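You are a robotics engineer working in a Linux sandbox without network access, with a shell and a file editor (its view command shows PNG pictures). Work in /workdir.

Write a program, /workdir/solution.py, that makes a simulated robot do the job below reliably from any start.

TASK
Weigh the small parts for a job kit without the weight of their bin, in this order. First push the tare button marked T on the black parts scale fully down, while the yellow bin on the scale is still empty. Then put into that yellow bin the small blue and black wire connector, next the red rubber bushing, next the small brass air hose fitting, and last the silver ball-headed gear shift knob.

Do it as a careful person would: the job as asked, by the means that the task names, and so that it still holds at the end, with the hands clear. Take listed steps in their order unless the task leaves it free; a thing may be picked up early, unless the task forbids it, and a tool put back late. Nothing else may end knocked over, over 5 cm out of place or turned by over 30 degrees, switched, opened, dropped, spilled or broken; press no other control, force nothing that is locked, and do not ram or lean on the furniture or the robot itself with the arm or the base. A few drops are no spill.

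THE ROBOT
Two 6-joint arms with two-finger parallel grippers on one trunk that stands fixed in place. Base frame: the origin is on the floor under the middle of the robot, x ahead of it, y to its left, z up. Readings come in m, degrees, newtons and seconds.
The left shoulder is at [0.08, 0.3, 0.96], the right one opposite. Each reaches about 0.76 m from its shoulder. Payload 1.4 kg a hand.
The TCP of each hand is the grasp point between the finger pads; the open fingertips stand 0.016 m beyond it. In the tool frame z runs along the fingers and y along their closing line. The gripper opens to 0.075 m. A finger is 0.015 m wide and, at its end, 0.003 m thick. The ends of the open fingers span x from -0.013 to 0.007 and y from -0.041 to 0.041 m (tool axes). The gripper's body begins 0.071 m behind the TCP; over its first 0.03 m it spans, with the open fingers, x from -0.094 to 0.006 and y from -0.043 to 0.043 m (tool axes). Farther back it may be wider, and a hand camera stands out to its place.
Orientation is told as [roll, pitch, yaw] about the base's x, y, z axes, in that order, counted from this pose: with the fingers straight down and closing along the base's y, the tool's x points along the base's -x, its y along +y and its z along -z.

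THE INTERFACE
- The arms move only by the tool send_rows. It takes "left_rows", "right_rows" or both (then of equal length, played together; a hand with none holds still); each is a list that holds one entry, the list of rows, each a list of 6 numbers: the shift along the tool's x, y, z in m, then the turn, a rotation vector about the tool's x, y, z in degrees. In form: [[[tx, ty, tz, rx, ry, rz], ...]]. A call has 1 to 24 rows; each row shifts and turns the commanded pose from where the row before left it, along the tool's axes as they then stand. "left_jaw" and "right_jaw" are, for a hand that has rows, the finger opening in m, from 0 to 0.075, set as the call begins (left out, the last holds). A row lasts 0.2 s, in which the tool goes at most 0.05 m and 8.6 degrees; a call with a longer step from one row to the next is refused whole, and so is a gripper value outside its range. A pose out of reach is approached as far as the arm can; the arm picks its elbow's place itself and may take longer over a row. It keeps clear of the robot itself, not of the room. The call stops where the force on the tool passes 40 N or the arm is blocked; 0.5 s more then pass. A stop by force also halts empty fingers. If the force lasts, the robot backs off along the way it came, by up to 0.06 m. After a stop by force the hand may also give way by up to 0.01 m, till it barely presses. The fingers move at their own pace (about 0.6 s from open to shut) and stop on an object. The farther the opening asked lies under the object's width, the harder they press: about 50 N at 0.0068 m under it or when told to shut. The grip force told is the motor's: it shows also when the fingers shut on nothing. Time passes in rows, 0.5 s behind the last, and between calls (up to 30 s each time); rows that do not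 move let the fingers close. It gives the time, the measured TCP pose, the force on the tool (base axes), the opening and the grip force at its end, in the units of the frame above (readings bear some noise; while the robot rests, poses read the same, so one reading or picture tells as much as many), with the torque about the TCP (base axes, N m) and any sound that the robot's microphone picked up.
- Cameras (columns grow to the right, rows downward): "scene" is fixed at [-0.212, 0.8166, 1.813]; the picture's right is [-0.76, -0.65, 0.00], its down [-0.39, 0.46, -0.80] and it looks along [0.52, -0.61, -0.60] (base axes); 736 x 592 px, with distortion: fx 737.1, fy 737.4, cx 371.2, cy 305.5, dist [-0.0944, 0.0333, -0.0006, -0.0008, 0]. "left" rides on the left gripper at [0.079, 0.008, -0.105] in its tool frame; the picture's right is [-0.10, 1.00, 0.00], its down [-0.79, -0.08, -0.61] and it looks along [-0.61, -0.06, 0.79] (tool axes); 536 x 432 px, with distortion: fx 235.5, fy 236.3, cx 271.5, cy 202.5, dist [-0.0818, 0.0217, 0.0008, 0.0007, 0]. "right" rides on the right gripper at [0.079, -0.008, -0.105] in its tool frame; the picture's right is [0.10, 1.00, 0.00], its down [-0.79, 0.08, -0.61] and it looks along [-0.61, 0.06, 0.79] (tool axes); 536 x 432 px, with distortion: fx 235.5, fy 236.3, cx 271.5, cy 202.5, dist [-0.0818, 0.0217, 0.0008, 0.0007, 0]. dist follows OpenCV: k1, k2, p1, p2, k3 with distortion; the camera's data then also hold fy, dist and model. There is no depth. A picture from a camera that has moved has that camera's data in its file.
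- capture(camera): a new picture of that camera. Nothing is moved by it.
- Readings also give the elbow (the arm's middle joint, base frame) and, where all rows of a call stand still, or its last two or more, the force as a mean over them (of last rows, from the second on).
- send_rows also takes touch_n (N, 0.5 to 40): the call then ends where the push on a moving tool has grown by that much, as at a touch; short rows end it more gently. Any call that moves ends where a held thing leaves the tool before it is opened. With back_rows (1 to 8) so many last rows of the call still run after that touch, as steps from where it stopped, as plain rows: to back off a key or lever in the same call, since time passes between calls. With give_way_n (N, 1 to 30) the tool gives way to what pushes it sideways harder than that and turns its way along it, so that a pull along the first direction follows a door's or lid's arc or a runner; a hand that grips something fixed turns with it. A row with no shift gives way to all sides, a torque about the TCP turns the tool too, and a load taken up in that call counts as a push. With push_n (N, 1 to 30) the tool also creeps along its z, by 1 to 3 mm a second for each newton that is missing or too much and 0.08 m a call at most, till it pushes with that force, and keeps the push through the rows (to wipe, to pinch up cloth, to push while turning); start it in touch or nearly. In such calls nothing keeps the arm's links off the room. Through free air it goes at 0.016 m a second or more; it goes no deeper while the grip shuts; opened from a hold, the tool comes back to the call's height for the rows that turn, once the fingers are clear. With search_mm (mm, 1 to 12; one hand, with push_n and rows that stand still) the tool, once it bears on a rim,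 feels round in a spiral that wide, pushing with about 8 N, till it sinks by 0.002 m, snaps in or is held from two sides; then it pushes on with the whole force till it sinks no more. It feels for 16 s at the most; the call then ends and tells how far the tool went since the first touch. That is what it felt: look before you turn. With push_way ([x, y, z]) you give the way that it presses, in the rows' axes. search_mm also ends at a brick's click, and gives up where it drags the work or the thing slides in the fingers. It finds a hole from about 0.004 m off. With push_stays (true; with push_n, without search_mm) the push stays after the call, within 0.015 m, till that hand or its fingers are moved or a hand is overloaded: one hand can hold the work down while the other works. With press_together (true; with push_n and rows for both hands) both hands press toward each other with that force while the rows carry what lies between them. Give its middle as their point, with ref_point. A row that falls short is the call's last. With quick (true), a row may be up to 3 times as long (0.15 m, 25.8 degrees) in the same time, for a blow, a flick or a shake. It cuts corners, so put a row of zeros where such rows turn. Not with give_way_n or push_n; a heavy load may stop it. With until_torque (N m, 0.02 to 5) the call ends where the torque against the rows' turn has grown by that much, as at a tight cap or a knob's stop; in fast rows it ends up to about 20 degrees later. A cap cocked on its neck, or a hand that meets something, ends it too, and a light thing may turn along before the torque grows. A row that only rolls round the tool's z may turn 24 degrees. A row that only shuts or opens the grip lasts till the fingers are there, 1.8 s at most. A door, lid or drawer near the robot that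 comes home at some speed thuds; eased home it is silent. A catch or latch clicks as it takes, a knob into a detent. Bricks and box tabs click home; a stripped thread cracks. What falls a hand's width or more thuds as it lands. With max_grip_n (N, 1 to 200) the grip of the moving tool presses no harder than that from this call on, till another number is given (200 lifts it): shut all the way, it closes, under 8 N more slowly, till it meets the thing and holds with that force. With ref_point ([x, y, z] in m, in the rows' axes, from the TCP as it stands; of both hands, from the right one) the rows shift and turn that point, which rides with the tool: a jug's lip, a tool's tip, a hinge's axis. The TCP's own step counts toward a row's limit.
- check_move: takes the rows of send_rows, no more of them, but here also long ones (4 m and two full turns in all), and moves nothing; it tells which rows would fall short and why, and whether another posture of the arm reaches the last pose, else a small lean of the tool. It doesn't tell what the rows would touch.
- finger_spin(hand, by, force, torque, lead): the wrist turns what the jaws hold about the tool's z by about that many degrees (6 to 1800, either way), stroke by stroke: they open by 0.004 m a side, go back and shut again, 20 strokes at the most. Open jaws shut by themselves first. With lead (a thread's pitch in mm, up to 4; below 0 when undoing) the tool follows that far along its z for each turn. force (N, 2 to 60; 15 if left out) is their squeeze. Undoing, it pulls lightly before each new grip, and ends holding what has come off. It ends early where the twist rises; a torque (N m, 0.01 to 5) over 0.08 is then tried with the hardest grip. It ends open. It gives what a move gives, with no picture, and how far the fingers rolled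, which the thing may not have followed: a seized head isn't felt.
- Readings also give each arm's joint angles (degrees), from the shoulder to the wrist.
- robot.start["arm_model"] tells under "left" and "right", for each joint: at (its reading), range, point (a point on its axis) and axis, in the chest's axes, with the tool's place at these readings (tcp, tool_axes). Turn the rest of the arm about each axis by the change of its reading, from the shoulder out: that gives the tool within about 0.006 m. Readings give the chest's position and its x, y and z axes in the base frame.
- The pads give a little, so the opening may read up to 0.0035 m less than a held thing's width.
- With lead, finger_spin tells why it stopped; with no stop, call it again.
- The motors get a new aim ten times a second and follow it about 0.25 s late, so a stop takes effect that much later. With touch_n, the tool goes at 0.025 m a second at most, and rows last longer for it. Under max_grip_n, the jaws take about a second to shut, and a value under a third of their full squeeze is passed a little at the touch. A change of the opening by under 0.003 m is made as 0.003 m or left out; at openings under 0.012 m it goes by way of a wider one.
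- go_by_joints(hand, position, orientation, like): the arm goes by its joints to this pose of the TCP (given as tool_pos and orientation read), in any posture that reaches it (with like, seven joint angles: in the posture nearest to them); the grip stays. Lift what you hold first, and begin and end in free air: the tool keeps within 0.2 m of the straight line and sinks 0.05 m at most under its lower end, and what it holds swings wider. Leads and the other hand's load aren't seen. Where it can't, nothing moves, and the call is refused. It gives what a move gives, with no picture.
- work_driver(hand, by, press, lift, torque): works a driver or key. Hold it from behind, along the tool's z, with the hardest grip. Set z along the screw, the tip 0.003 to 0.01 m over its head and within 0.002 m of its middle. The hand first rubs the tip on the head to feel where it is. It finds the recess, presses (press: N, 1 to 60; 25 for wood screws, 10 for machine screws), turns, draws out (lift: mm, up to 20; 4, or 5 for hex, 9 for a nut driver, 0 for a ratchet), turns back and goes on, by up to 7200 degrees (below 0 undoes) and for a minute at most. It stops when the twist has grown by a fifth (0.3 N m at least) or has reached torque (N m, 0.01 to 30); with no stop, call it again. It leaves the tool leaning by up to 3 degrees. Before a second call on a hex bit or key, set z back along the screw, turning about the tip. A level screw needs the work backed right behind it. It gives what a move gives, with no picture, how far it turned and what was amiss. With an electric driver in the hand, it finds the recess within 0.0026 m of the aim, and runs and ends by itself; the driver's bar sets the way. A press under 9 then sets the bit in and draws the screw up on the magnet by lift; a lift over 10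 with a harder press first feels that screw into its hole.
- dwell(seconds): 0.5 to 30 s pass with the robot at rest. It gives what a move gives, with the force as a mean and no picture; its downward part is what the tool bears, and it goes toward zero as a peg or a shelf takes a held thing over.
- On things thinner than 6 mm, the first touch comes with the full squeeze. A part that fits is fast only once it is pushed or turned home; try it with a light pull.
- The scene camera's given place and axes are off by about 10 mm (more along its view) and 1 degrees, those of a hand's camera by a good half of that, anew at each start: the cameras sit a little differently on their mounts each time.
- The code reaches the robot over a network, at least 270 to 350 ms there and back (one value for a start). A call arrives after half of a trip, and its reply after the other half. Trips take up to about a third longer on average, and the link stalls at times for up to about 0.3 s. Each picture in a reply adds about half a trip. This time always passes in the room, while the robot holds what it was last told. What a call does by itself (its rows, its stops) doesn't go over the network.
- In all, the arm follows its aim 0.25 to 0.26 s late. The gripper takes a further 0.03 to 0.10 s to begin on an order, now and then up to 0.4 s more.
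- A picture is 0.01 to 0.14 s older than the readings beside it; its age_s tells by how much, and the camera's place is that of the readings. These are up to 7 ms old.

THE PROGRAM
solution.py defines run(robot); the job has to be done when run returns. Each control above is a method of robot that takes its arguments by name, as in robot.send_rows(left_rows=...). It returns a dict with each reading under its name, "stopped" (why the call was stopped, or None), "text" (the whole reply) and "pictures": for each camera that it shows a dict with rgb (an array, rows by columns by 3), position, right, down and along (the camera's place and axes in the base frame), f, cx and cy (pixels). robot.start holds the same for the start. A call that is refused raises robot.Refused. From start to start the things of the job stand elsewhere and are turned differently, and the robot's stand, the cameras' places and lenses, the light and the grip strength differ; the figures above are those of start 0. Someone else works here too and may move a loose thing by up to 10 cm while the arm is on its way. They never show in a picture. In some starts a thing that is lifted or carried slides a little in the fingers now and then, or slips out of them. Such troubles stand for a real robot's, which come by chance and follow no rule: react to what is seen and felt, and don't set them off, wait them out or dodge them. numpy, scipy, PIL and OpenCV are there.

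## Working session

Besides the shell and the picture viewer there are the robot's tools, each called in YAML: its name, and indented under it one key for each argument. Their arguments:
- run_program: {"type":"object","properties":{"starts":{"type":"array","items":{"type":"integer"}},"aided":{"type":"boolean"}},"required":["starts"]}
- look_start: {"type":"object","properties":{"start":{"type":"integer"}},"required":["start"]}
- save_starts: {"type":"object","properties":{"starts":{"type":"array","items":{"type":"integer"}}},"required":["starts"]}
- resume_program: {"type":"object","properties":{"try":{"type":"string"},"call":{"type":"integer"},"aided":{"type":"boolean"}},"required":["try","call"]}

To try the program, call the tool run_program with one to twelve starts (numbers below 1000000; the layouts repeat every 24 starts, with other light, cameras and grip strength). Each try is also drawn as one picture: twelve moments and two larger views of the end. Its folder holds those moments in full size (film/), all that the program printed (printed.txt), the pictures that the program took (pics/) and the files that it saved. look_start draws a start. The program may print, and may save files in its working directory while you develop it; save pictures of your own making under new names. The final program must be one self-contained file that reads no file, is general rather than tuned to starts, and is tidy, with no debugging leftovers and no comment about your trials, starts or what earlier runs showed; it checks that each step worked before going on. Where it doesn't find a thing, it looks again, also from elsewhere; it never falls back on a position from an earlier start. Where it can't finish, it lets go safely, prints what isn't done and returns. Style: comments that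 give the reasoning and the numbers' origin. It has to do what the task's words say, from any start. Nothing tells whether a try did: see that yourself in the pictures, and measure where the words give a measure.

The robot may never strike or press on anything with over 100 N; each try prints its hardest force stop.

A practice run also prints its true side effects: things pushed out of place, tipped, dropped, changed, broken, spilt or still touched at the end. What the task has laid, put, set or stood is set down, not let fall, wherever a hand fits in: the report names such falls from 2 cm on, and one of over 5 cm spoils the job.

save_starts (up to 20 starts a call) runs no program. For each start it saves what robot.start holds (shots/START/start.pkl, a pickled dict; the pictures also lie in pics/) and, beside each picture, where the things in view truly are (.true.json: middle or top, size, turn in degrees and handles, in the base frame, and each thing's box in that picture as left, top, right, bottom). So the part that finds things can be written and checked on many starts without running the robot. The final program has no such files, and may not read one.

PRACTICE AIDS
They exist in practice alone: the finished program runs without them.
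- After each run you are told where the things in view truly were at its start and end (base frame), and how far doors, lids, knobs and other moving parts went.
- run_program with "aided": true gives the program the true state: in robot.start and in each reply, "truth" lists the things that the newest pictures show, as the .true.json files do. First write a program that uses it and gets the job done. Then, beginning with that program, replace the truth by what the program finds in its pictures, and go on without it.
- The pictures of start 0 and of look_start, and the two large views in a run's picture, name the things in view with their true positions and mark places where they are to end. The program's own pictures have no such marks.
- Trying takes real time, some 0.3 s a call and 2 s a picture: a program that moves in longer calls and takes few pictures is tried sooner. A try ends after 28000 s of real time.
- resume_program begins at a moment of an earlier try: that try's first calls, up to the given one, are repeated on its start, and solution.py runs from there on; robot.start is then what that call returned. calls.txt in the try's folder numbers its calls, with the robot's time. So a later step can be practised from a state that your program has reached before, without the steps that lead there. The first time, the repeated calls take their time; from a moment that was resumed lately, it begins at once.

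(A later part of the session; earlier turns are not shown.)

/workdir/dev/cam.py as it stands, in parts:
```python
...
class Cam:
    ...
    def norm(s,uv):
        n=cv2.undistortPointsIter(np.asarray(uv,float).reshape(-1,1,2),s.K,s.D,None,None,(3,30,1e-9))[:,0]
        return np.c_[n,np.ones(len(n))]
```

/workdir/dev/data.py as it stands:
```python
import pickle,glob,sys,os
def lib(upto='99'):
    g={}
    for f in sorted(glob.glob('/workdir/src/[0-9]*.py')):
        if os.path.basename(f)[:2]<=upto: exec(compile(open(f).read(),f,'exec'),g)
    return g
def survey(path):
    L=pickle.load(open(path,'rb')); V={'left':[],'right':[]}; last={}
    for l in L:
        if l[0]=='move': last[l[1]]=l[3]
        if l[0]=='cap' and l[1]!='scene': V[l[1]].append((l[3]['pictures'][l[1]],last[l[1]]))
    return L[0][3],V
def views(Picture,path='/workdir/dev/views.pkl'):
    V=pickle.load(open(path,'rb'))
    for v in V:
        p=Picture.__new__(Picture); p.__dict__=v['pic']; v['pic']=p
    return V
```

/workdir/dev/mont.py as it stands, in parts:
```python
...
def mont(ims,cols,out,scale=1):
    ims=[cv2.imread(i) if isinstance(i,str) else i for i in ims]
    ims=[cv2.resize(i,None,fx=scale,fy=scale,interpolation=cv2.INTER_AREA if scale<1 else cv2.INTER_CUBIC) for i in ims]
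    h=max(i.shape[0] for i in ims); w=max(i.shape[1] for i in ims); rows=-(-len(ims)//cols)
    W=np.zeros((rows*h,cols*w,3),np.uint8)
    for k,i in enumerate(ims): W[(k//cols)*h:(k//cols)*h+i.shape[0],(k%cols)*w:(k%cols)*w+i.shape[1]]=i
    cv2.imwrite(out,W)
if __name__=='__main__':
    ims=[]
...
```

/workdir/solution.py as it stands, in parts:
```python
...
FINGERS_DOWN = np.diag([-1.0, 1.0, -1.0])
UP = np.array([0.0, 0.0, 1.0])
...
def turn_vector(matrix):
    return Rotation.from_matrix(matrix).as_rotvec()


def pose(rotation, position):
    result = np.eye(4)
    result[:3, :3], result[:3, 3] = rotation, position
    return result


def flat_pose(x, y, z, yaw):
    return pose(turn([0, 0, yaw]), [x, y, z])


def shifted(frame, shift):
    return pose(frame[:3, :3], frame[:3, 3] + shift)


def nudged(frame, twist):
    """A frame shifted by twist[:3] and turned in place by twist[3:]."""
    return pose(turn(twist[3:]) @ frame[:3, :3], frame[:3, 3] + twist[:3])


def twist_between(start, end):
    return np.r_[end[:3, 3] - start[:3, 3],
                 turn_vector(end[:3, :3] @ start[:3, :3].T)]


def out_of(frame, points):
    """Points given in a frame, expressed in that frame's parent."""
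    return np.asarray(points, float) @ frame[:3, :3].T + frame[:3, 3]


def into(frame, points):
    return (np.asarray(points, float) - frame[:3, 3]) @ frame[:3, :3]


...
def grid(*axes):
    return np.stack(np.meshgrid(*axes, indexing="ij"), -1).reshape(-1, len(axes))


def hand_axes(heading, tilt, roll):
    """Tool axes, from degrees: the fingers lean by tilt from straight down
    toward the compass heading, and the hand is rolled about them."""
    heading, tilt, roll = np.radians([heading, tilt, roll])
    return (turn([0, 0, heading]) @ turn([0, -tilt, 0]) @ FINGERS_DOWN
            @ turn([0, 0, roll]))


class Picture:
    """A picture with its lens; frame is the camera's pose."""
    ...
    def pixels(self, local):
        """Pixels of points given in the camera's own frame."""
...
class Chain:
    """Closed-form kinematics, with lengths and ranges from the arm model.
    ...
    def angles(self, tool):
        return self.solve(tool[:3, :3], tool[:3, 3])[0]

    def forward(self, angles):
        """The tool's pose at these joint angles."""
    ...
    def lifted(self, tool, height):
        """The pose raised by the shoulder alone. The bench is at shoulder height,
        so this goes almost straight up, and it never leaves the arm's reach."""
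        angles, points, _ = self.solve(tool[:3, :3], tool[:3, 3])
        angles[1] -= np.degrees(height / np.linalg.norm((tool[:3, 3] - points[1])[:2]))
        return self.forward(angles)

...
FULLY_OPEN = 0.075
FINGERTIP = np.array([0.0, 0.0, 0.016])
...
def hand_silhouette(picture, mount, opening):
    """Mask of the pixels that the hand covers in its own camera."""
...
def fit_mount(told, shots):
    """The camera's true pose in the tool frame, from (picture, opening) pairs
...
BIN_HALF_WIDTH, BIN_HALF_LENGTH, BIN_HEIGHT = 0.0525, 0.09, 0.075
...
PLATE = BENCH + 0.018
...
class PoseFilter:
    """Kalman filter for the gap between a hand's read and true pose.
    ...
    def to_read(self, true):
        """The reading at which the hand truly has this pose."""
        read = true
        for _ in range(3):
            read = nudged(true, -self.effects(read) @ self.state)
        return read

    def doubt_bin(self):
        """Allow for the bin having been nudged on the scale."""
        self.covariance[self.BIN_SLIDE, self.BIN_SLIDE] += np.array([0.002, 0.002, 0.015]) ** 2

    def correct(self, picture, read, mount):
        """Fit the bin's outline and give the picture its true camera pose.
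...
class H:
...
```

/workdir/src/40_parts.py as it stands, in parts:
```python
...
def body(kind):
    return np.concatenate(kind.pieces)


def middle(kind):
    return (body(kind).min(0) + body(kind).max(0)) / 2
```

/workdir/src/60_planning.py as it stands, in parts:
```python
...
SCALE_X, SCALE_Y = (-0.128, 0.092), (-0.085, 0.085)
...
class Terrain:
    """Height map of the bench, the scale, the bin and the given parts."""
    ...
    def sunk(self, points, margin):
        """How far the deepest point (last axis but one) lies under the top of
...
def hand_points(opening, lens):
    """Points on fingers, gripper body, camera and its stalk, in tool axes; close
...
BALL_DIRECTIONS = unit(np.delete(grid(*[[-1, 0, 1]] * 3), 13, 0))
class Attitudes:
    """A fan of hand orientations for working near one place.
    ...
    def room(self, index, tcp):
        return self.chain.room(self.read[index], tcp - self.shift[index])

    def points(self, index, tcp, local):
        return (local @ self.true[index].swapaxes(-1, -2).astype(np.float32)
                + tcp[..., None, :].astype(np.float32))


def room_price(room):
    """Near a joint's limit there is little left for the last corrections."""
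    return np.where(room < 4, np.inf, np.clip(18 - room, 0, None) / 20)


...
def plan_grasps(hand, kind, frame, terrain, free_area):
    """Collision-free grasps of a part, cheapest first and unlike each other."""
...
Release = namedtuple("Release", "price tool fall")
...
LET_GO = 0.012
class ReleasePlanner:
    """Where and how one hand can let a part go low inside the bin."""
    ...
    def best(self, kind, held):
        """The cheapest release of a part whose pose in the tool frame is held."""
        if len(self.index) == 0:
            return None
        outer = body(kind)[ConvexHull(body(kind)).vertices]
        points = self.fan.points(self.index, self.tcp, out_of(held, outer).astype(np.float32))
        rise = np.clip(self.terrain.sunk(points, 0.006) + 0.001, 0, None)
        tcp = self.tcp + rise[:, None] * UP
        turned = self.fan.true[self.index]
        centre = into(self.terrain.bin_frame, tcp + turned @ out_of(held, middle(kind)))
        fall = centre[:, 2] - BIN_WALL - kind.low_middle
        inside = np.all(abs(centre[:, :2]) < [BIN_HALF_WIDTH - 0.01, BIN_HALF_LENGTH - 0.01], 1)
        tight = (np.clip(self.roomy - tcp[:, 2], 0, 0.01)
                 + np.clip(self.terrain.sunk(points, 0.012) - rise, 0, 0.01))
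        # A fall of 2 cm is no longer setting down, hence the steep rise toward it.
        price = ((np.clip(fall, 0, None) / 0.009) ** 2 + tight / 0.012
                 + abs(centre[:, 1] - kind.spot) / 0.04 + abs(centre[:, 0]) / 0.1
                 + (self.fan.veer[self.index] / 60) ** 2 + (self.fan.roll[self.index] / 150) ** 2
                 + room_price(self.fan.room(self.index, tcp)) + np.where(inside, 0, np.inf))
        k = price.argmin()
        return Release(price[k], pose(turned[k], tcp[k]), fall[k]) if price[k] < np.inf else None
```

View /workdir/pics/a.png

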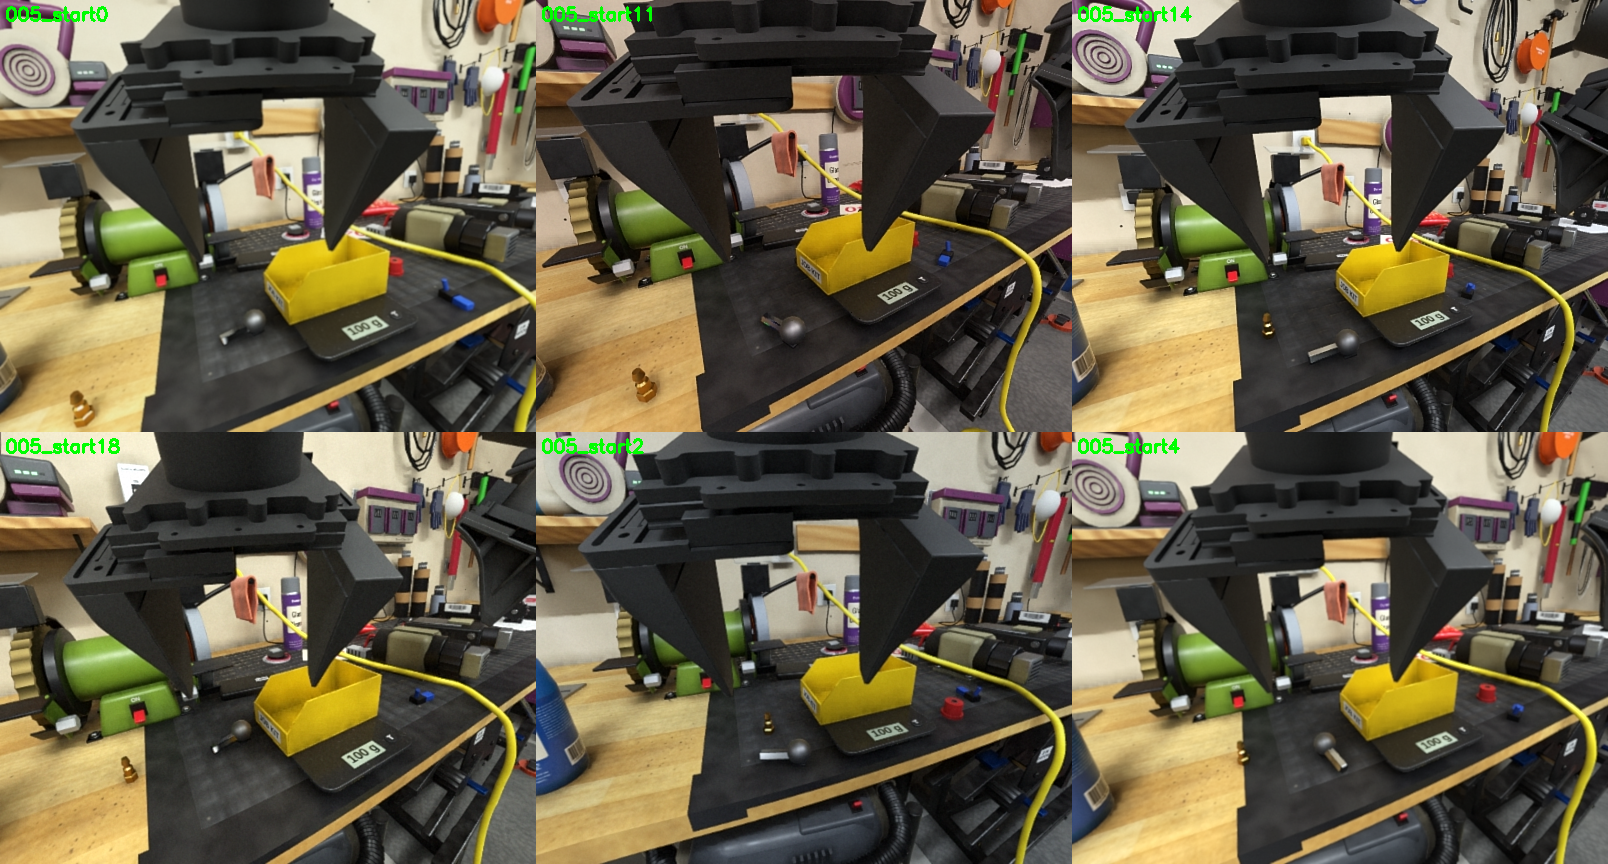

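View /workdir/pics/b.png

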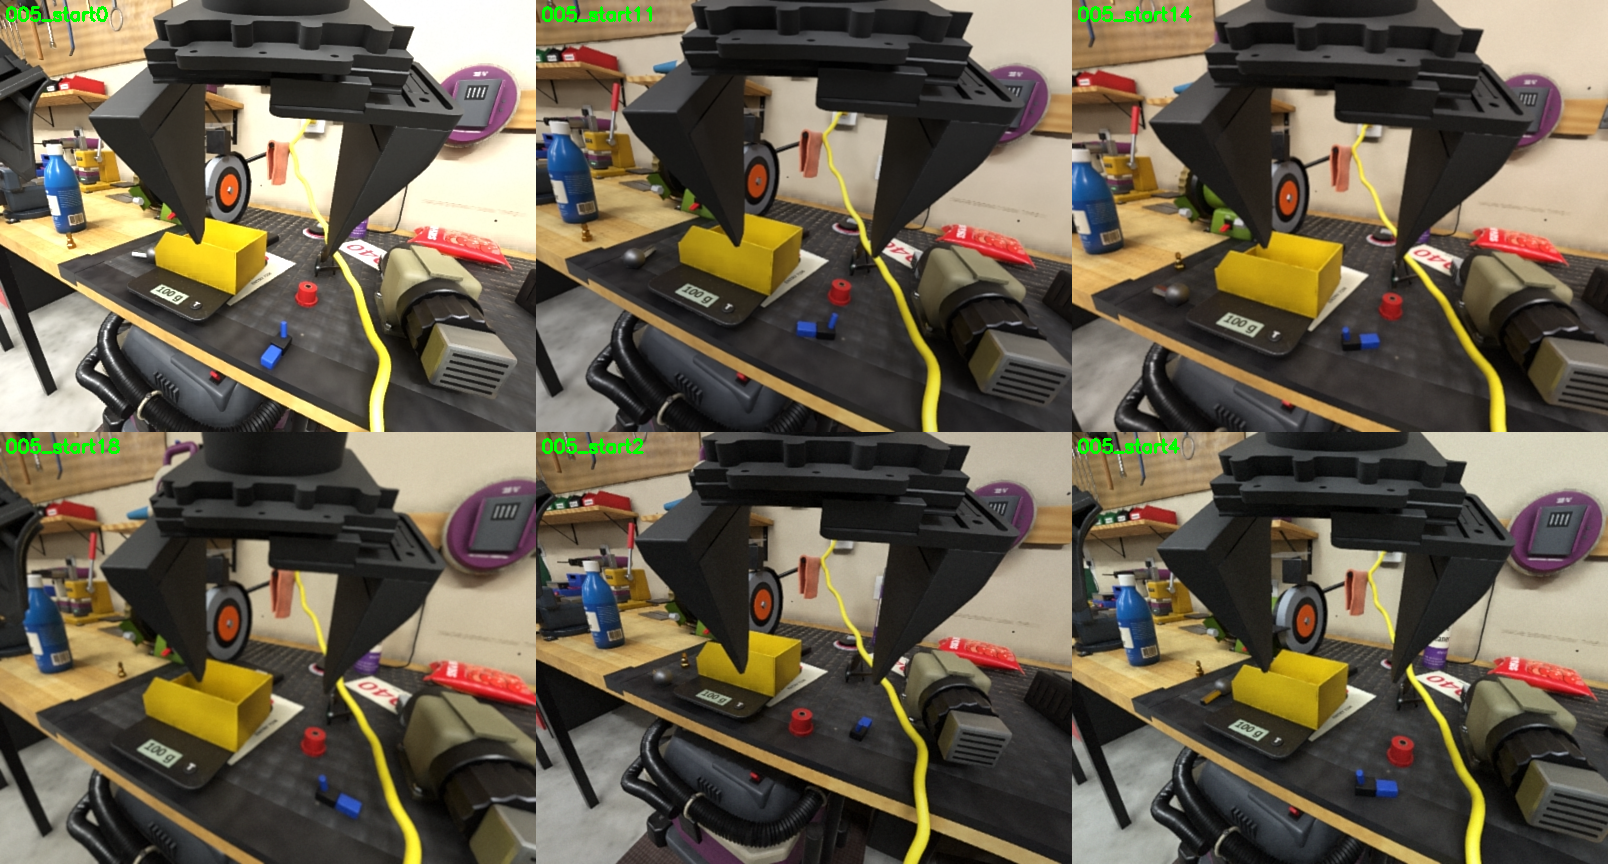

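```bash
cd /workdir && python - <<'EOF'
import re
p='src/60_planning.py'; s=open(p).read()
old=s[s.index("        inside = np.all(abs(centre[:, :2])"):]
new='''        extent = abs(into(self.terrain.bin_frame, points)[..., :2]).max(1)
        inside = np.all(extent < np.array([BIN_HALF_WIDTH, BIN_HALF_LENGTH]) - 0.006, 1)
        tight = (np.clip(self.roomy - tcp[:, 2], 0, 0.01)
                 + np.clip(self.terrain.sunk(points, 0.012) - rise, 0, 0.01))
        # A fall of 2 cm is no longer setting down, hence the steep rise toward it.
        # Lying too far to the front takes room from the parts that follow.
        ahead = centre[:, 1] - kind.spot
        price = ((np.clip(fall, 0, None) / 0.011) ** 2 + tight / 0.012
                 + np.maximum(ahead / 0.025, -ahead / 0.08) + abs(centre[:, 0]) / 0.1
                 + (self.fan.veer[self.index] / 60) ** 2 + (self.fan.roll[self.index] / 150) ** 2
                 + room_price(self.fan.room(self.index, tcp)) + np.where(inside, 0, np.inf))
        k = price.argmin()
        return Release(price[k], pose(turned[k], tcp[k]), fall[k]) if price[k] < np.inf else None


def plan_transfer(hand, kind, frame, others, free_area):
    """The grasp that is cheapest together with the release it allows, or None."""
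    bin_frame = hand.filter.bin_frame
    emptied, planners = Terrain(bin_frame, others), {}
    best, least = None, np.inf
    for grasp in plan_grasps(hand, kind, frame, Terrain(bin_frame, others + [(kind, frame)]),
                             free_area):
        if grasp.price >= least:
            break
        if grasp.width not in planners:
            planners[grasp.width] = ReleasePlanner(hand, emptied, grasp.width)
        release = planners[grasp.width].best(kind, np.linalg.inv(grasp.tool) @ frame)
        if release and grasp.price + release.price < least:
            best, least = grasp, grasp.price + release.price
    return best


def plan_press(hand, button, terrain):
    """The most upright pose with the shut fingertips on the button, or None."""
    fan = Attitudes(hand.filter, button, np.arange(-24, 25, 8), np.arange(10, 61, 3),
                    np.arange(-48, 49, 12))
    index = np.arange(len(fan.true))
    tcp = button - fan.true @ FINGERTIP
    shape = hand_points(0, hand.lens)
    behind_tips = fan.points(index, tcp, shape[shape[:, 2] < -0.01])
    price = (fan.tilt / 30 + (fan.veer / 30) ** 2 + (fan.roll / 40) ** 2
             + room_price(fan.room(index, tcp))
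             + np.where(terrain.sunk(behind_tips, 0.012) < -0.008, 0, np.inf))
    k = price.argmin()
    return pose(fan.true[k], tcp[k]) if price[k] < np.inf else None
'''
s=s.replace(old,new); open(p,'w').write(s)
EOF
cat > src/70_hand.py <<'EOF'

# -------------------------------------------------------------------- a hand

class Interrupted(Exception):
    """A step went wrong; the caller backs off, looks and tries again."""


class Hand:
    """One arm with its gripper and camera."""

    def __init__(self, robot, side):
        self.robot, self.side, self.reply = robot, side, robot.start
        self.sign = 1 if side == "left" else -1
        self.chain = Chain(robot.start, side)
        self.command = self.read
        self.told = np.linalg.inv(self.read) @ Picture(robot.start["pictures"][side]).frame
        self.mount, self.filter = self.told, None
        self.cargo = np.zeros((0, 3))  # points of the held part, in tool axes

    @property
    def read(self):
        turned = Rotation.from_euler("xyz", self.reply[self.side + "_orientation"], degrees=True)
        return pose(turned.as_matrix() @ FINGERS_DOWN, self.reply[self.side + "_tool_pos"])

    @property
    def true(self):
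        return self.filter.true(self.read)

    @property
    def opening(self):
        return self.reply[self.side + "_width"]

    @property
    def lens(self):
        return self.mount[:3, 3]

    def send(self, rows, jaw=None, **options):
        if jaw is not None:
            options[self.side + "_jaw"] = float(np.clip(jaw, 0, FULLY_OPEN))
        self.reply = self.robot.send_rows(**{self.side + "_rows": [rows]}, **options)
        if self.reply["stopped"]:
            self.command = self.read
            raise Interrupted(self.reply["stopped"])

    def set_jaws(self, opening, **options):
        self.send([[0.0] * 6], opening, **options)

    def follow(self, path, pace=0.03, jaw=None):
        """Command the poses one after the other; pace is in metres per row."""
        rows = []
        for goal in path:
            twist = twist_between(self.command, goal)
            count = 1 + int(max(np.linalg.norm(twist[:3]) / pace,
                                np.degrees(np.linalg.norm(twist[3:])) / 7))
            for _ in range(count):
                to_tool = self.command[:3, :3].T / count
                rows.append([*(to_tool @ twist[:3]).tolist(),
                             *np.degrees(to_tool @ twist[3:]).tolist()])
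                self.command = nudged(self.command, twist / count)
        for first in range(0, len(rows), 24):
            self.send(rows[first:first + 24], jaw)

    def snapshot(self):
        """A picture whose pose rests on the readings alone, and those readings."""
        picture = Picture(self.robot.capture(camera=self.side)["pictures"][self.side])
        read = picture.frame @ np.linalg.inv(self.told)
        picture.frame = read @ self.mount
        picture.hidden = hand_silhouette(picture, self.mount, self.opening)
        cargo = picture.pixels(into(self.mount, self.cargo)).round().astype(np.int32)
        if len(cargo):
            cv2.fillConvexPoly(picture.hidden, cv2.convexHull(cargo), 1)
        return picture, read

    def look(self):
        """A picture with its true pose; the bin in it, if any, corrects the filter."""
        picture, read = self.snapshot()
        picture.bin_points = self.filter.correct(picture, read, self.mount)
        return picture

    def travel(self, goal, terrain, hover=0.0, jaw=None):
        """Go up, across by the joints, and end at least hover above a read pose,
        with 2 cm to spare beside and under the hand. Tells the height above it."""
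        first, last = self.chain.angles(self.command), self.chain.angles(goal)
        steps = [self.chain.forward(angles) for angles in np.linspace(
            first, last, 2 + int(abs(last - first).max() / 2.5))]
        shape = np.r_[hand_points(max(self.opening, jaw or 0), self.lens), self.cargo]
        need = np.array([terrain.sunk(out_of(self.filter.true(step), shape), 0.02)
                         for step in steps]) + 0.02
        need[-1] = max(need[-1], hover)
        # One hump: the hand rises early and comes down late.
        need = ndimage.maximum_filter1d(np.clip(need, 0, None), 7, mode="nearest")
        heights = np.minimum(np.maximum.accumulate(need), np.maximum.accumulate(need[::-1])[::-1])
        path = [self.chain.lifted(step, height) for step, height in zip(steps, heights)]
        if heights[0] > 0.005:
            self.follow(path[:1], 0.015)
        self.follow(path[2:-1:2] + path[-1:], jaw=jaw)
        return heights[-1]

    def lower(self, goal, height):
        """Come down to a height above a true pose. The soft joints trail their
        command by up to a centimetre, but steadily while the way stays the same,
        so the present lag is added. Tells what is left to go."""
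        wanted = self.chain.lifted(self.filter.to_read(goal), height)
        lag = np.clip(twist_between(self.read, self.command), -MOST_LAG, MOST_LAG)
        self.follow([nudged(wanted, lag)], 0.01)
        return twist_between(self.read, wanted)

    def rise(self, height):
        self.follow([self.chain.lifted(self.command, height)], 0.015)


# Lag beyond this comes from leaning on something and is not made up for.
MOST_LAG = np.r_[[0.015] * 3, np.radians([2.0] * 3)]
EOF
cat > dev/a1.py <<'EOF'
# aided prototype of the job
import pickle,time
NAMES=dict(zip([k.name for k in JOB_ORDER],['wire connector','sway bar bushing','air fitting','shift knob']))
LOG=[]; TRUTH={}
def mm(v): return (np.asarray(v)*1000).round(1).tolist()
class Spy:
    def __init__(s,r): s.r=r; s.start=r.start; TRUTH.update({t['name']:t for t in r.start['truth']})
    def send_rows(s,**k):
        o=s.r.send_rows(**k)
        if o['stopped'] or 'sound' in o['text'].lower(): print('   TEXT',o['text'][:400].replace('\n',' | '))
        return o
    def capture(s,**k):
        o=s.r.capture(**k); TRUTH.update({t['name']:t for t in o.get('truth',[])}); return o
def tframe(k):
    t=TRUTH[NAMES[k.name]]; F=flat_pose(*t['centre'][:2],t['foot_top_z'][0],np.radians(t['yaw']))
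    return shifted(F,-0.02*F[:3,0]) if k is KNOB else F
def look(h,tag):
    p=h.look(); d=dict(p.__dict__); d['rgb']=cv2.imencode('.png',p.rgb)[1]; d['hidden']=cv2.imencode('.png',p.hidden)[1]
    LOG.append(dict(tag=tag,side=h.side,pic=d,truth=dict(TRUTH),bin=h.filter.bin_frame,mount=h.mount,opening=h.opening)); print('   look',len(LOG)-1,tag,p.bin_points); return p
def low(h,G,z):
    e=h.lower(G,z); l=twist_between(h.read,h.command); print('   lower',z,'err',mm(e[:3]),np.degrees(e[3:]).round(1),'lag',mm(l[:3]),np.degrees(l[3:]).round(1)); return e
def desc(h,T):
    z=T[:3,2]; hd=np.degrees(np.arctan2(z[1],z[0])); tl=np.degrees(np.arccos(-z[2])); rl=np.degrees(turn_vector(hand_axes(hd,tl,0).T@T[:3,:3])[2])
    R=h.filter.to_read(T); return 'h%d t%d r%d room%d'%(hd,tl,rl,h.chain.room(R[:3,:3],R[:3,3]))
def lookout(h,bearing,r=0.36,z=1.13,tilt=33):
    a=np.radians(bearing*h.sign); return pose(hand_axes(bearing*h.sign,tilt,0),np.r_[h.chain.root[:2]+r*np.array([np.cos(a),np.sin(a)]),z])
def job(robot):
    B=flat_pose(*TRUTH['parts bin']['centre'][:2],PLATE,0); H={}
    for side in('left','right'):
        h=H[side]=Hand(robot,side); h.filter=PoseFilter(h.chain,B)
        h.follow([pose(FINGERS_DOWN,[0.3,h.sign*0.3,1.0]),pose(hand_axes(0,62,0),[0.4,h.sign*0.3,1.22])],0.04)
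        h.mount,sh=fit_mount(h.told,[(h.snapshot()[0],h.opening)]); print(side,'mount',sh)
        h.follow([lookout(h,-22)]); look(h,'lookout'); h.follow([lookout(h,0)]); look(h,'park')
    parts={k.name:(k,tframe(k)) for k in JOB_ORDER}
    free=np.r_[out_of(B,grid(SCALE_X,SCALE_Y,[0])),np.concatenate([f[:3,3]+0.045*BALL_DIRECTIONS for k,f in parts.values()]),grid([0.1,0.4],[-0.4,0.4],[0])]
    ter=lambda: Terrain(B,parts.values())
    h=H['right']; b=np.array(TRUTH['parts scale tare button']['handles'][0]); G=plan_press(h,b,ter()); print('press',desc(h,G))
    h.travel(h.filter.to_read(G),ter(),0.06,jaw=0.0); look(h,'button'); low(h,G,0.035); look(h,'button'); low(h,G,0.015); low(h,G,0.006)
    h.follow([shifted(h.command,-0.02*UP)],0.004); print('   tip',mm(out_of(h.true,FINGERTIP)-b),h.reply['right_ft_force']); look(h,'pressed'); print('   button',TRUTH['parts scale tare button']['now'])
    h.rise(0.07); look(h,'tared')
    for k in JOB_ORDER:
        hn=H['right' if k in(CONNECTOR,BUSHING) else 'left']
        if hn is not h: h.travel(lookout(h,0),ter()); h=hn
        for attempt in range(4):
          try:
            F=tframe(k); parts[k.name]=(k,F); others=[v for n,v in parts.items() if n!=k.name]; t0=time.process_time()
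            g=plan_transfer(h,k,F,others,free); print(k.name,'grasp %.1f w%d'%(g.price,g.width*1000),desc(h,g.tool),'cpu %.0f'%(time.process_time()-t0),'clock',h.reply['clock'])
            z=h.travel(h.filter.to_read(g.tool),ter(),0.06,jaw=g.opening); print('   hover',round(z,3))
            for z in(0.05,0.02):
                low(h,g.tool,z); look(h,'hover '+k.name)
                d=twist_between(F,tframe(k))
                if np.abs(d[:3]).max()>0.003: raise Interrupted('moved %s at %s'%(mm(d[:3]),z))
            low(h,g.tool,0.008); low(h,g.tool,0)
            h.set_jaws(0,max_grip_n=30); held=np.linalg.inv(h.true)@F; print('   width',h.opening,h.reply[h.side+'_finger_force'])
            h.cargo=out_of(held,body(k)); del parts[k.name]
            h.rise(0.04); look(h,'lifted '+k.name); print('   width',h.opening,'in hand',mm(into(h.true,TRUTH[NAMES[k.name]]['centre'])),'exp',mm(out_of(held,middle(k))))
            r=ReleasePlanner(h,ter(),g.width).best(k,held); print('   release %.1f fall %d'%(r.price,r.fall*1000),desc(h,r.tool),mm(into(B,out_of(r.tool@held,middle(k)))))
            z=h.travel(h.filter.to_read(r.tool),ter(),0.04); print('   hover',round(z,3)); look(h,'over '+k.name)
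            print('   width',h.opening,'in hand',mm(into(h.true,TRUTH[NAMES[k.name]]['centre'])))
            for f in(0.8,0.5,0.2,0): low(h,r.tool,round(z*f,3))
            look(h,'down '+k.name); c0=np.array(TRUTH[NAMES[k.name]]['centre'])
            h.set_jaws(g.width+LET_GO); h.cargo=h.cargo[:0]; h.rise(0.05); look(h,'left '+k.name); h.rise(z-0.03); look(h,'above '+k.name)
            t=TRUTH[NAMES[k.name]]; print('   before',mm(into(B,c0)),'after',mm(into(B,t['centre'])),'tilt',t['tilt'],'bin',mm(into(B,TRUTH['parts bin']['centre'])),TRUTH['parts bin']['yaw'])
            parts[k.name]=(k,shifted(r.tool@held,-r.fall*UP))
            for x in H.values(): x.filter.doubt_bin()
            break
          except Interrupted as e:
            print('INTERRUPTED',e); h.cargo=h.cargo[:0]; look(h,'lost '+k.name); h.travel(lookout(h,-15),ter()); look(h,'search '+k.name); t=TRUTH[NAMES[k.name]]; print('   now',t['centre'],t['tilt'])
            if np.all(abs(into(B,t['centre'])[:2])<[.05,.09]): break
    h.travel(lookout(h,-22),ter()); look(h,'end'); print('clock',h.reply['clock'])
def run(robot):
    try: job(Spy(robot))
    finally: pickle.dump(LOG,open('log.pkl','wb'))
EOF
cat src/[0-9]*.py dev/a1.py > solution.py && python -c "import solution"
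```

```text
(no output)
```

run_program:
  starts: [0,3]
  aided: true

```text
start 0: the program ran to its end; ended at 199 s after 116 calls; force stops 0; side effects: none; picture: runs/007_start0/film.png
truly, at the start (base frame, m): parts scale tare button middle [0.494, -0.015, 0.949], slid to -0.0 (shut 0.0, open 0.002); wire connector middle [0.49, -0.146, 0.947], turned -6.0 degrees; parts bin middle [0.598, 0.04, 0.986], turned 180.0 degrees; sway bar bushing middle [0.617, -0.146, 0.943], turned 3.0 degrees; air fitting middle [0.515, 0.384, 0.949], turned -102.0 degrees; shift knob middle [0.574, 0.192, 0.947], turned 102.0 degrees; onboard air compressor middle [0.67, -0.312, 0.984], turned -170.0 degrees; wheel cleaner bottle middle [0.577, 0.513, 1.042], turned -120.0 degrees; parts scale middle [0.58, 0.04, 0.939], turned -90.0 degrees; shop vacuum switch middle [0.582, 0.025, 0.677], turned to -0.0 degrees (shut 0.0, open 50.0); vacuum floor nozzle middle [0.694, 0.218, 0.673], turned -90.0 degrees
truly, at the end (base frame, m): parts scale tare button middle [0.494, -0.015, 0.949], slid to -0.0 (shut 0.0, open 0.002); wire connector middle [0.626, -0.013, 0.968], turned 59.0 degrees; parts bin middle [0.598, 0.035, 0.985], turned 180.0 degrees; sway bar bushing middle [0.612, 0.072, 0.964], turned 16.0 degrees; air fitting middle [0.63, 0.1, 0.97], turned -178.0 degrees; onboard air compressor middle [0.67, -0.312, 0.984], turned -170.0 degrees; parts scale middle [0.58, 0.04, 0.939], turned -90.0 degrees; race number card middle [0.653, 0.008, 0.93], its own corners [[0.539, -0.044, 0.931], [0.735, -0.086, 0.93], [0.766, 0.06, 0.93], [0.571, 0.103, 0.93]], 100% lying open; sunglasses middle [0.745, -0.16, 0.95], turned -180.0 degrees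; wheel cleaner bottle middle [0.577, 0.513, 1.042], turned -120.0 degrees; bench grinder switch middle [0.759, 0.315, 0.961], turned to -0.0 degrees (shut 0.0, open 50.0); compressor bracket middle [0.689, -0.594, 0.974], turned -165.0 degrees
truly, parts that move: parts scale tare button slides from 0 (shut) to 2 (open) mm: -0 at the start, -0 to 2 on the way, -0 at the end; shop vacuum switch turns from 0 (shut) to 50 (open) degrees: -0 at the start, -0 to -0 on the way, -0 at the end; bench grinder switch turns from 0 (shut) to 50 (open) degrees: -0 at the start, -0 to -0 on the way, -0 at the end; bench grinder stone turns from 0 (shut) to 360 (open) degrees: 0 at the start, 0 to 0 on the way, 0 at the end; bench grinder wire wheel turns from 0 (shut) to 360 (open) degrees: 0 at the start, 0 to 0 on the way, 0 at the end; bench vise jaw slides from 0 (shut) to 90 (open) mm: 30 at the start, 30 to 30 on the way, 30 at the end; bench vise screw handle turns from -1800 (shut) to 3600 (open) degrees: -0 at the start, -0 to -0 on the way, -0 at the end
[0.  0.6 0.6]
   look 22 hover air fitting 0
   lower 0.02 err [0.5, -0.4, -0.5] [-0.2  0.  -0.3] lag [0.0, 0.8, -2.9] [-0.2  0.6  0.3]
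   look 23 hover air fitting 0
   lower 0.008 err [0.6, -0.6, 0.7] [ 0.  -0.1 -0.3] lag [0.6, 0.2, -2.2] [-0.2  0.5  0. ]
   lower 0 err [0.5, -0.4, 0.6] [ 0.1 -0.2 -0.3] lag [1.1, -0.2, -1.6] [-0.2  0.3 -0.3]
   width 0.0118 29.0
   look 24 lifted air fitting 0
   width 0.0118 in hand [1.6, 1.6, 10.4] exp [1.9, 0.1, 10.8]
   release 3.4 fall 9 h-37 t42 r36 room23 [21.7, 62.2, 24.9]
   hover 0.088
   look 25 over air fitting 120
   width 0.0118 in hand [-2.2, -0.0, 12.1]
   lower 0.07 err [3.0, 3.6, -1.8] [-0.2  0.1  0.3] lag [2.6, 1.0, -3.2] [-0.3  0.  -0.6]
   lower 0.044 err [-1.8, 0.1, -1.5] [0.3 0.5 0.3] lag [0.7, 1.2, -4.7] [ 0.   0.5 -0.3]
   lower 0.018 err [1.2, 0.1, -0.6] [ 0.  -0.2  0.4] lag [1.9, 1.3, -5.4] [0.  0.3 0.1]
   lower 0.0 err [-1.5, -0.5, -7.3] [ 0.2  0.8 -0.1] lag [0.4, 0.8, -12.7] [0.2 1.1 0.1]
   look 26 down air fitting 60
   look 27 left air fitting 89
   look 28 above air fitting 127
   before [24.0, 56.0, 34.0] after [32.0, 60.0, 22.0] tilt 0 bin [0.0, -5.0, 38.0] 180.0
shift knob grasp 0.7 w32 h-32 t40 r-5 room42 cpu 5 clock 159.0
   hover 0.07
   lower 0.05 err [-0.3, -0.2, -11.8] [0.1 1.5 0. ] lag [-2.0, 1.7, -5.3] [-0.5  1.   0.1]
   look 29 hover shift knob 140
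   lower 0.02 err [2.7, -1.1, 1.8] [ 0.3 -0.5 -0. ] lag [0.7, 0.5, -3.5] [-0.2  0.5  0. ]
   look 30 hover shift knob 125
   lower 0.008 err [0.9, -0.5, 1.1] [ 0.2 -0.3 -0.1] lag [1.6, -0.0, -2.5] [ 0.   0.2 -0.1]
   lower 0 err [-0.0, 0.2, -1.4] [ 0.1  0.  -0.1] lag [1.6, 0.2, -3.9] [ 0.1  0.2 -0.1]
   width 0.0325 29.6
   look 31 lifted shift knob 111
   width 0.0325 in hand [8.3, 11.1, -1.9] exp [9.0, 15.2, -2.5]
   release 3.7 fall 15 h-58 t56 r-45 room18 [-10.3, -3.0, 33.7]
   hover 0.048
   look 32 over shift knob 73
   width 0.0325 in hand [12.9, 11.9, -1.0]
   lower 0.039 err [-1.6, 1.0, -4.0] [ 0.4  0.7 -0.2] lag [-0.5, -2.6, -0.4] [-0.8 -0.3 -0.7]
   lower 0.024 err [0.7, 1.2, -3.6] [0.4 0.6 0.1] lag [0.2, -1.4, -4.0] [-0.4  0.3 -0.6]
   lower 0.01 err [0.1, -0.7, 2.1] [ 0.  -0.4  0.1] lag [0.3, -2.1, -1.9] [-0.4 -0.2 -0.5]
   lower 0.0 err [0.7, -0.2, -2.6] [0.3 0.2 0.2] lag [1.0, -2.2, -4.5] [-0.1  0.1 -0.3]
   look 33 down shift knob 76
   look 34 left shift knob 85
   look 35 above shift knob 70
   before [-15.0, -8.0, 36.0] after [-19.0, -13.0, 20.0] tilt 0 bin [0.0, -5.0, 37.0] 180.0
   look 36 end 127
clock 198.4

start 3: the program ran to its end; ended at 190 s after 115 calls; force stops 0; side effects: none; picture: runs/007_start3/film.png
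truly, at the start (base frame, m): parts scale tare button middle [0.544, -0.165, 0.949], slid to -0.0 (shut 0.0, open 0.002); wire connector middle [0.586, -0.305, 0.947], turned 121.0 degrees; parts bin middle [0.648, -0.11, 0.986], turned 180.0 degrees; sway bar bushing middle [0.685, -0.326, 0.943], turned 128.0 degrees; air fitting middle [0.616, 0.201, 0.949], turned 133.0 degrees; shift knob middle [0.71, 0.053, 0.947], turned 7.0 degrees; wheel cleaner bottle middle [0.627, 0.363, 1.042], turned -120.0 degrees; parts scale middle [0.63, -0.11, 0.939], turned -90.0 degrees; bench vise screw handle middle [0.461, 0.62, 0.94], turned to -0.0 degrees (shut -1800.0, open 3600.0); race number card middle [0.703, -0.142, 0.93], its own corners [[0.589, -0.194, 0.931], [0.785, -0.236, 0.93], [0.816, -0.09, 0.93], [0.621, -0.047, 0.93]], 100% lying open; onboard air compressor middle [0.72, -0.462, 0.984], turned -170.0 degrees; shop vacuum switch middle [0.632, -0.125, 0.677], turned to -0.0 degrees (shut 0.0, open 50.0); bench vise jaw middle [0.55, 0.62, 1.014], slid to 0.03 (shut 0.0, open 0.09); sunglasses middle [0.795, -0.31, 0.95], turned -180.0 degrees
truly, at the end (base frame, m): parts scale tare button middle [0.544, -0.165, 0.949], slid to -0.0 (shut 0.0, open 0.002); wire connector middle [0.674, -0.145, 0.968], turned 117.0 degrees; parts bin middle [0.648, -0.11, 0.985], turned -180.0 degrees; sway bar bushing middle [0.678, -0.135, 0.988], turned 136.0 degrees; air fitting middle [0.644, -0.045, 0.959], turned 21.0 degrees; shift knob middle [0.636, -0.064, 0.979], turned 44.0 degrees; wheel cleaner bottle middle [0.627, 0.363, 1.042], turned -120.0 degrees; parts scale middle [0.63, -0.11, 0.939], turned -90.0 degrees; onboard air compressor middle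 [0.72, -0.462, 0.984], turned -170.0 degrees; race number card middle [0.703, -0.142, 0.93], its own corners [[0.589, -0.194, 0.931], [0.785, -0.236, 0.93], [0.816, -0.09, 0.93], [0.621, -0.047, 0.93]], 100% lying open; sunglasses middle [0.795, -0.31, 0.95], turned -180.0 degrees
truly, parts that move: parts scale tare button slides from 0 (shut) to 2 (open) mm: -0 at the start, -0 to 2 on the way, -0 at the end; bench vise screw handle turns from -1800 (shut) to 3600 (open) degrees: -0 at the start, -0 to -0 on the way, -0 at the end; shop vacuum switch turns from 0 (shut) to 50 (open) degrees: -0 at the start, -0 to -0 on the way, -0 at the end; bench vise jaw slides from 0 (shut) to 90 (open) mm: 30 at the start, 30 to 30 on the way, 30 at the end; bench grinder stone turns from 0 (shut) to 360 (open) degrees: 0 at the start, 0 to 0 on the way, 0 at the end; bench grinder switch turns from 0 (shut) to 50 (open) degrees: -0 at the start, -0 to -0 on the way, -0 at the end; bench grinder wire wheel turns from 0 (shut) to 360 (open) degrees: 0 at the start, 0 to 0 on the way, 0 at the end
 0.2 -0.4]
   look 22 hover air fitting 53
   lower 0.02 err [-0.4, 3.1, -3.0] [-0.   0.5  0.1] lag [0.1, 0.1, -6.6] [ 0.1  0.7 -0.2]
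   look 23 hover air fitting 41
   lower 0.008 err [0.2, 0.3, -1.3] [-0.1  0.1  0. ] lag [0.3, 0.4, -7.9] [ 0.1  0.9 -0.2]
   lower 0 err [0.6, 0.8, 1.0] [ 0.1 -0.3  0.1] lag [0.9, 1.2, -6.9] [ 0.1  0.6 -0.1]
   width 0.0116 25.8
   look 24 lifted air fitting 41
   width 0.0116 in hand [2.5, -2.3, 16.0] exp [3.3, 0.3, 15.0]
   release 6.0 fall 19 h-56 t69 r11 room9 [16.0, 54.7, 34.8]
   hover 0.076
   look 25 over air fitting 108
   width 0.0116 in hand [2.4, -0.4, 13.0]
   lower 0.061 err [0.2, -0.0, -1.5] [-0.1  0.1  0.1] lag [0.7, -4.5, -3.8] [-0.2 -0.5 -0.7]
   lower 0.038 err [-1.2, 1.1, -1.2] [0.3 0.8 0.2] lag [-0.6, -3.4, -5.0] [ 0.1  0.3 -0.5]
   lower 0.015 err [-0.3, 1.0, -1.6] [-0.1  0.1  0.2] lag [-0.9, -2.4, -6.6] [-0.   0.4 -0.3]
   lower 0.0 err [0.7, 0.2, 1.5] [0.1 0.1 0. ] lag [-0.2, -2.2, -5.1] [ 0.   0.6 -0.3]
   look 26 down air fitting 47
   look 27 left air fitting 0
   look 28 above air fitting 103
   before [14.0, 54.0, 35.0] after [-4.0, 64.0, 11.0] tilt 99 bin [0.0, 0.0, 37.0] -180.0
shift knob grasp 2.2 w32 h-26 t58 r15 room15 cpu 2 clock 153.0
   hover 0.06
   lower 0.05 err [0.4, -0.5, -6.3] [ 0.3  0.4 -0.4] lag [0.9, 2.6, -11.5] [0.3 1.  0.4]
   look 29 hover shift knob 34
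   lower 0.02 err [-0.7, -1.7, 4.7] [-0.2 -0.9 -0.3] lag [0.2, 0.9, -6.7] [0.1 0.2 0.1]
   look 30 hover shift knob 31
   lower 0.008 err [-0.4, -1.3, -1.7] [-0.   0.2 -0.2] lag [-0.2, -0.4, -8.4] [ 0.1  0.3 -0.1]
   lower 0 err [-1.1, -1.5, 0.0] [ 0.1  0.3 -0.2] lag [-1.2, -1.8, -8.3] [ 0.2  0.6 -0.3]
   width 0.0331 29.3
   look 31 lifted shift knob 33
   width 0.0331 in hand [-4.7, 10.5, 24.4] exp [-4.6, 11.9, 24.4]
   release 6.5 fall 23 h-20 t61 r-36 room15 [6.9, 59.7, 41.4]
   hover 0.08
   look 32 over shift knob 79
   width 0.0331 in hand [-4.6, 12.1, 22.9]
   lower 0.064 err [0.7, 0.1, -3.3] [0.  0.2 0.2] lag [-0.5, -1.9, 11.7] [-1.3 -1.7  0.3]
   lower 0.04 err [1.4, -1.5, -11.0] [ 0.8  1.1 -0.2] lag [0.8, -3.4, 0.7] [-0.5 -0.6  0.1]
   lower 0.016 err [0.4, 0.4, 1.4] [ 0.  -0.  -0.1] lag [1.2, -3.0, 2.0] [-0.5 -0.7 -0.1]
   lower 0.0 err [0.2, 0.4, -1.9] [ 0.1  0.  -0.1] lag [1.4, -2.6, 0.1] [-0.4 -0.6 -0.2]
   look 33 down shift knob 45
   look 34 left shift knob 90
   look 35 above shift knob 59
   before [6.0, 60.0, 44.0] after [-12.0, 46.0, 31.0] tilt 24 bin [0.0, 0.0, 37.0] -180.0
   look 36 end 95
clock 189.1
```

```bash
cd /workdir && head -62 runs/007_start0/printed.txt | grep -v "look" | cut -c1-150; grep -h -A1 "release\|grasp" runs/007_start3/printed.txt | grep -v "hover\|--" | cut -c1-150; grep -h before runs/007_start3/printed.txt
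cat > dev/logs.py <<'EOF'
from data import *
import cv2,numpy as np
def load(run,Picture):
    L=pickle.load(open(f'/workdir/runs/{run}/log.pkl','rb'))
    for l in L:
        p=Picture.__new__(Picture); p.__dict__=l['pic']; p.rgb=cv2.imdecode(p.rgb,-1); p.hidden=cv2.imdecode(p.hidden,-1); l['pic']=p; l['run']=run
    return L
if __name__=='__main__':
    from mont import mont
    L=load(sys.argv[1],lib('10')['Picture']); ims=[]
    for k in eval(sys.argv[2]):
        im=np.ascontiguousarray(L[k]['pic'].rgb[::-1,::-1,::-1][130:]); cv2.putText(im,'%d %s'%(k,L[k]['tag']),(5,20),0,0.6,(0,255,0),2); ims.append(im)
    mont(ims,int(sys.argv[3]) if len(sys.argv)>3 else 3,'/workdir/pics/a.png',float(sys.argv[4]) if len(sys.argv)>4 else 1)
EOF
cd dev && python logs.py 007_start0 "[5,6,7,9,10,11,12,14,17,18,19,21,23,26,27,28,30,33,35,36]" 4 0.8
```

```text
left mount 0.9861111111111112
right mount 0.9861111111111112
press h33 t24 r0 room17
   lower 0.035 err [1.3, -0.5, -3.2] [-0.1  0.4 -0.1] lag [0.3, 1.8, -6.1] [-0.1  0.6  0.2]
   lower 0.015 err [-1.0, -0.5, 1.1] [ 0.1 -0.1 -0.1] lag [-0.7, 1.3, -5.0] [-0.1  0.5  0.1]
   lower 0.006 err [-0.6, 0.0, 1.1] [-0.2  0.1 -0.1] lag [-1.3, 1.3, -3.8] [-0.2  0.6 -0. ]
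   tip [0.7, 2.1, -0.6] [-3.9, -3.3, 3.8]
   button 0.002
wire connector grasp 1.7 w8 h3 t35 r0 room51 cpu 9 clock 30.7
   hover 0.06
   lower 0.05 err [-0.5, -0.4, -3.9] [0.1 0.5 0.1] lag [-1.4, -4.5, -0.2] [ 0.2 -0.2 -0.4]
   lower 0.02 err [-0.0, 2.9, -7.4] [-0.6  1.   0.3] lag [-1.4, -1.6, -7.6] [-0.4  0.7 -0. ]
   lower 0.008 err [1.3, 1.8, 3.8] [ 0.2 -0.3  0.4] lag [-0.1, 0.3, -3.8] [-0.2  0.5  0.4]
   lower 0 err [1.7, 1.4, 3.5] [ 0.  -0.4  0. ] lag [1.6, 1.6, -0.4] [-0.2  0.1  0.4]
   width 0.0192 28.9
   width 0.0192 in hand [17.5, -0.9, -1.4] exp [16.8, 4.7, 0.4]
   release 3.6 fall 14 h7 t55 r0 room17 [6.2, -31.6, 30.0]
   hover 0.084
   width 0.0192 in hand [15.8, -2.0, -2.4]
   lower 0.067 err [-1.6, -1.8, -4.5] [-0.2  0.8 -0.1] lag [0.6, 1.2, -8.2] [-0.1  0.7 -0.2]
   lower 0.042 err [0.3, 1.5, 1.4] [ 0.2 -0.2  0.1] lag [0.9, 2.7, -6.8] [ 0.1  0.6 -0.1]
   lower 0.017 err [0.3, -1.1, 2.2] [-0.  -0.1  0. ] lag [1.2, 1.6, -4.6] [ 0.1  0.5 -0.1]
   lower 0.0 err [-0.1, -0.7, -2.2] [-0.2  0.1  0.2] lag [1.1, 0.9, -6.8] [-0.2  0.6  0.1]
   before [6.0, -38.0, 33.0] after [4.0, -37.0, 20.0] tilt 0 bin [0.0, 0.0, 38.0] 180.0
rubber bushing grasp 1.4 w33 h7 t38 r0 room23 cpu 3 clock 70.8
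   hover 0.06
   lower 0.05 err [0.4, 0.7, 0.9] [ 0.2 -0.7  0.1] lag [-1.1, 1.1, -5.8] [-0.3  0.5  0.3]
   lower 0.02 err [2.1, 1.0, 0.1] [ 0.2  0.  -0.1] lag [1.0, 2.0, -5.6] [-0.2  0.6  0.1]
   lower 0.008 err [-0.6, -1.2, 2.7] [ 0.1 -0.5 -0.2] lag [0.4, 0.8, -2.9] [-0.1  0.1 -0. ]
   lower 0 err [-0.6, -1.0, -1.8] [-0.1  0.3 -0.2] lag [-0.2, -0.1, -4.7] [-0.2  0.4 -0.2]
   width 0.027 28.2
   width 0.0267 in hand [4.8, -0.0, 15.2] exp [4.8, -1.3, 15.6]
   release 3.8 fall 7 h44 t55 r24 room10 [14.5, 22.6, 23.9]
   hover 0.088
   width 0.0264 in hand [4.4, 1.3, 18.2]
   lower 0.071 err [2.5, -1.6, -3.6] [-0.1  0.4 -0.3] lag [0.1, 3.4, -5.0] [ 0.3  0.5 -0.3]
   lower 0.044 err [0.7, -1.5, -0.6] [-0.2  0.1  0.2] lag [0.8, 2.0, -5.6] [ 0.1  0.5 -0.2]
   lower 0.018 err [-1.2, -2.5, 0.1] [ 0.  -0.2  0.3] lag [-0.4, -0.5, -5.5] [0.1 0.3 0.1]
   lower 0.0 err [0.4, -0.6, -2.4] [-0.3  0.1  0. ] lag [0.0, -1.1, -7.9] [-0.2  0.4  0.1]
   before [13.0, 29.0, 26.0] after [14.0, 37.0, 17.0] tilt 0 bin [0.0, 0.0, 38.0] 180.0
wire connector grasp 2.2 w8 h15 t41 r-4 room57 cpu 11 clock 32.4
   release 2.0 fall 8 h5 t47 r2 room9 [18.5, -40.4, 23.1]
rubber bushing grasp 1.5 w33 h-10 t48 r2 room22 cpu 4 clock 74.8
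   release 3.9 fall 15 h6 t48 r2 room10 [15.9, -24.1, 31.9]
air fitting grasp 1.4 w11 h-6 t38 r0 room25 cpu 4 clock 8.7
   release 6.0 fall 19 h-56 t69 r11 room9 [16.0, 54.7, 34.8]
shift knob grasp 2.2 w32 h-26 t58 r15 room15 cpu 2 clock 153.0
   release 6.5 fall 23 h-20 t61 r-36 room15 [6.9, 59.7, 41.4]
   before [22.0, -39.0, 28.0] after [21.0, -37.0, 20.0] tilt 0 bin [0.0, 0.0, 38.0] 180.0
   before [23.0, -23.0, 50.0] after [30.0, -25.0, 40.0] tilt 50 bin [0.0, 0.0, 38.0] -180.0
   before [14.0, 54.0, 35.0] after [-4.0, 64.0, 11.0] tilt 99 bin [0.0, 0.0, 37.0] -180.0
   before [6.0, 60.0, 44.0] after [-12.0, 46.0, 31.0] tilt 24 bin [0.0, 0.0, 37.0] -180.0
```

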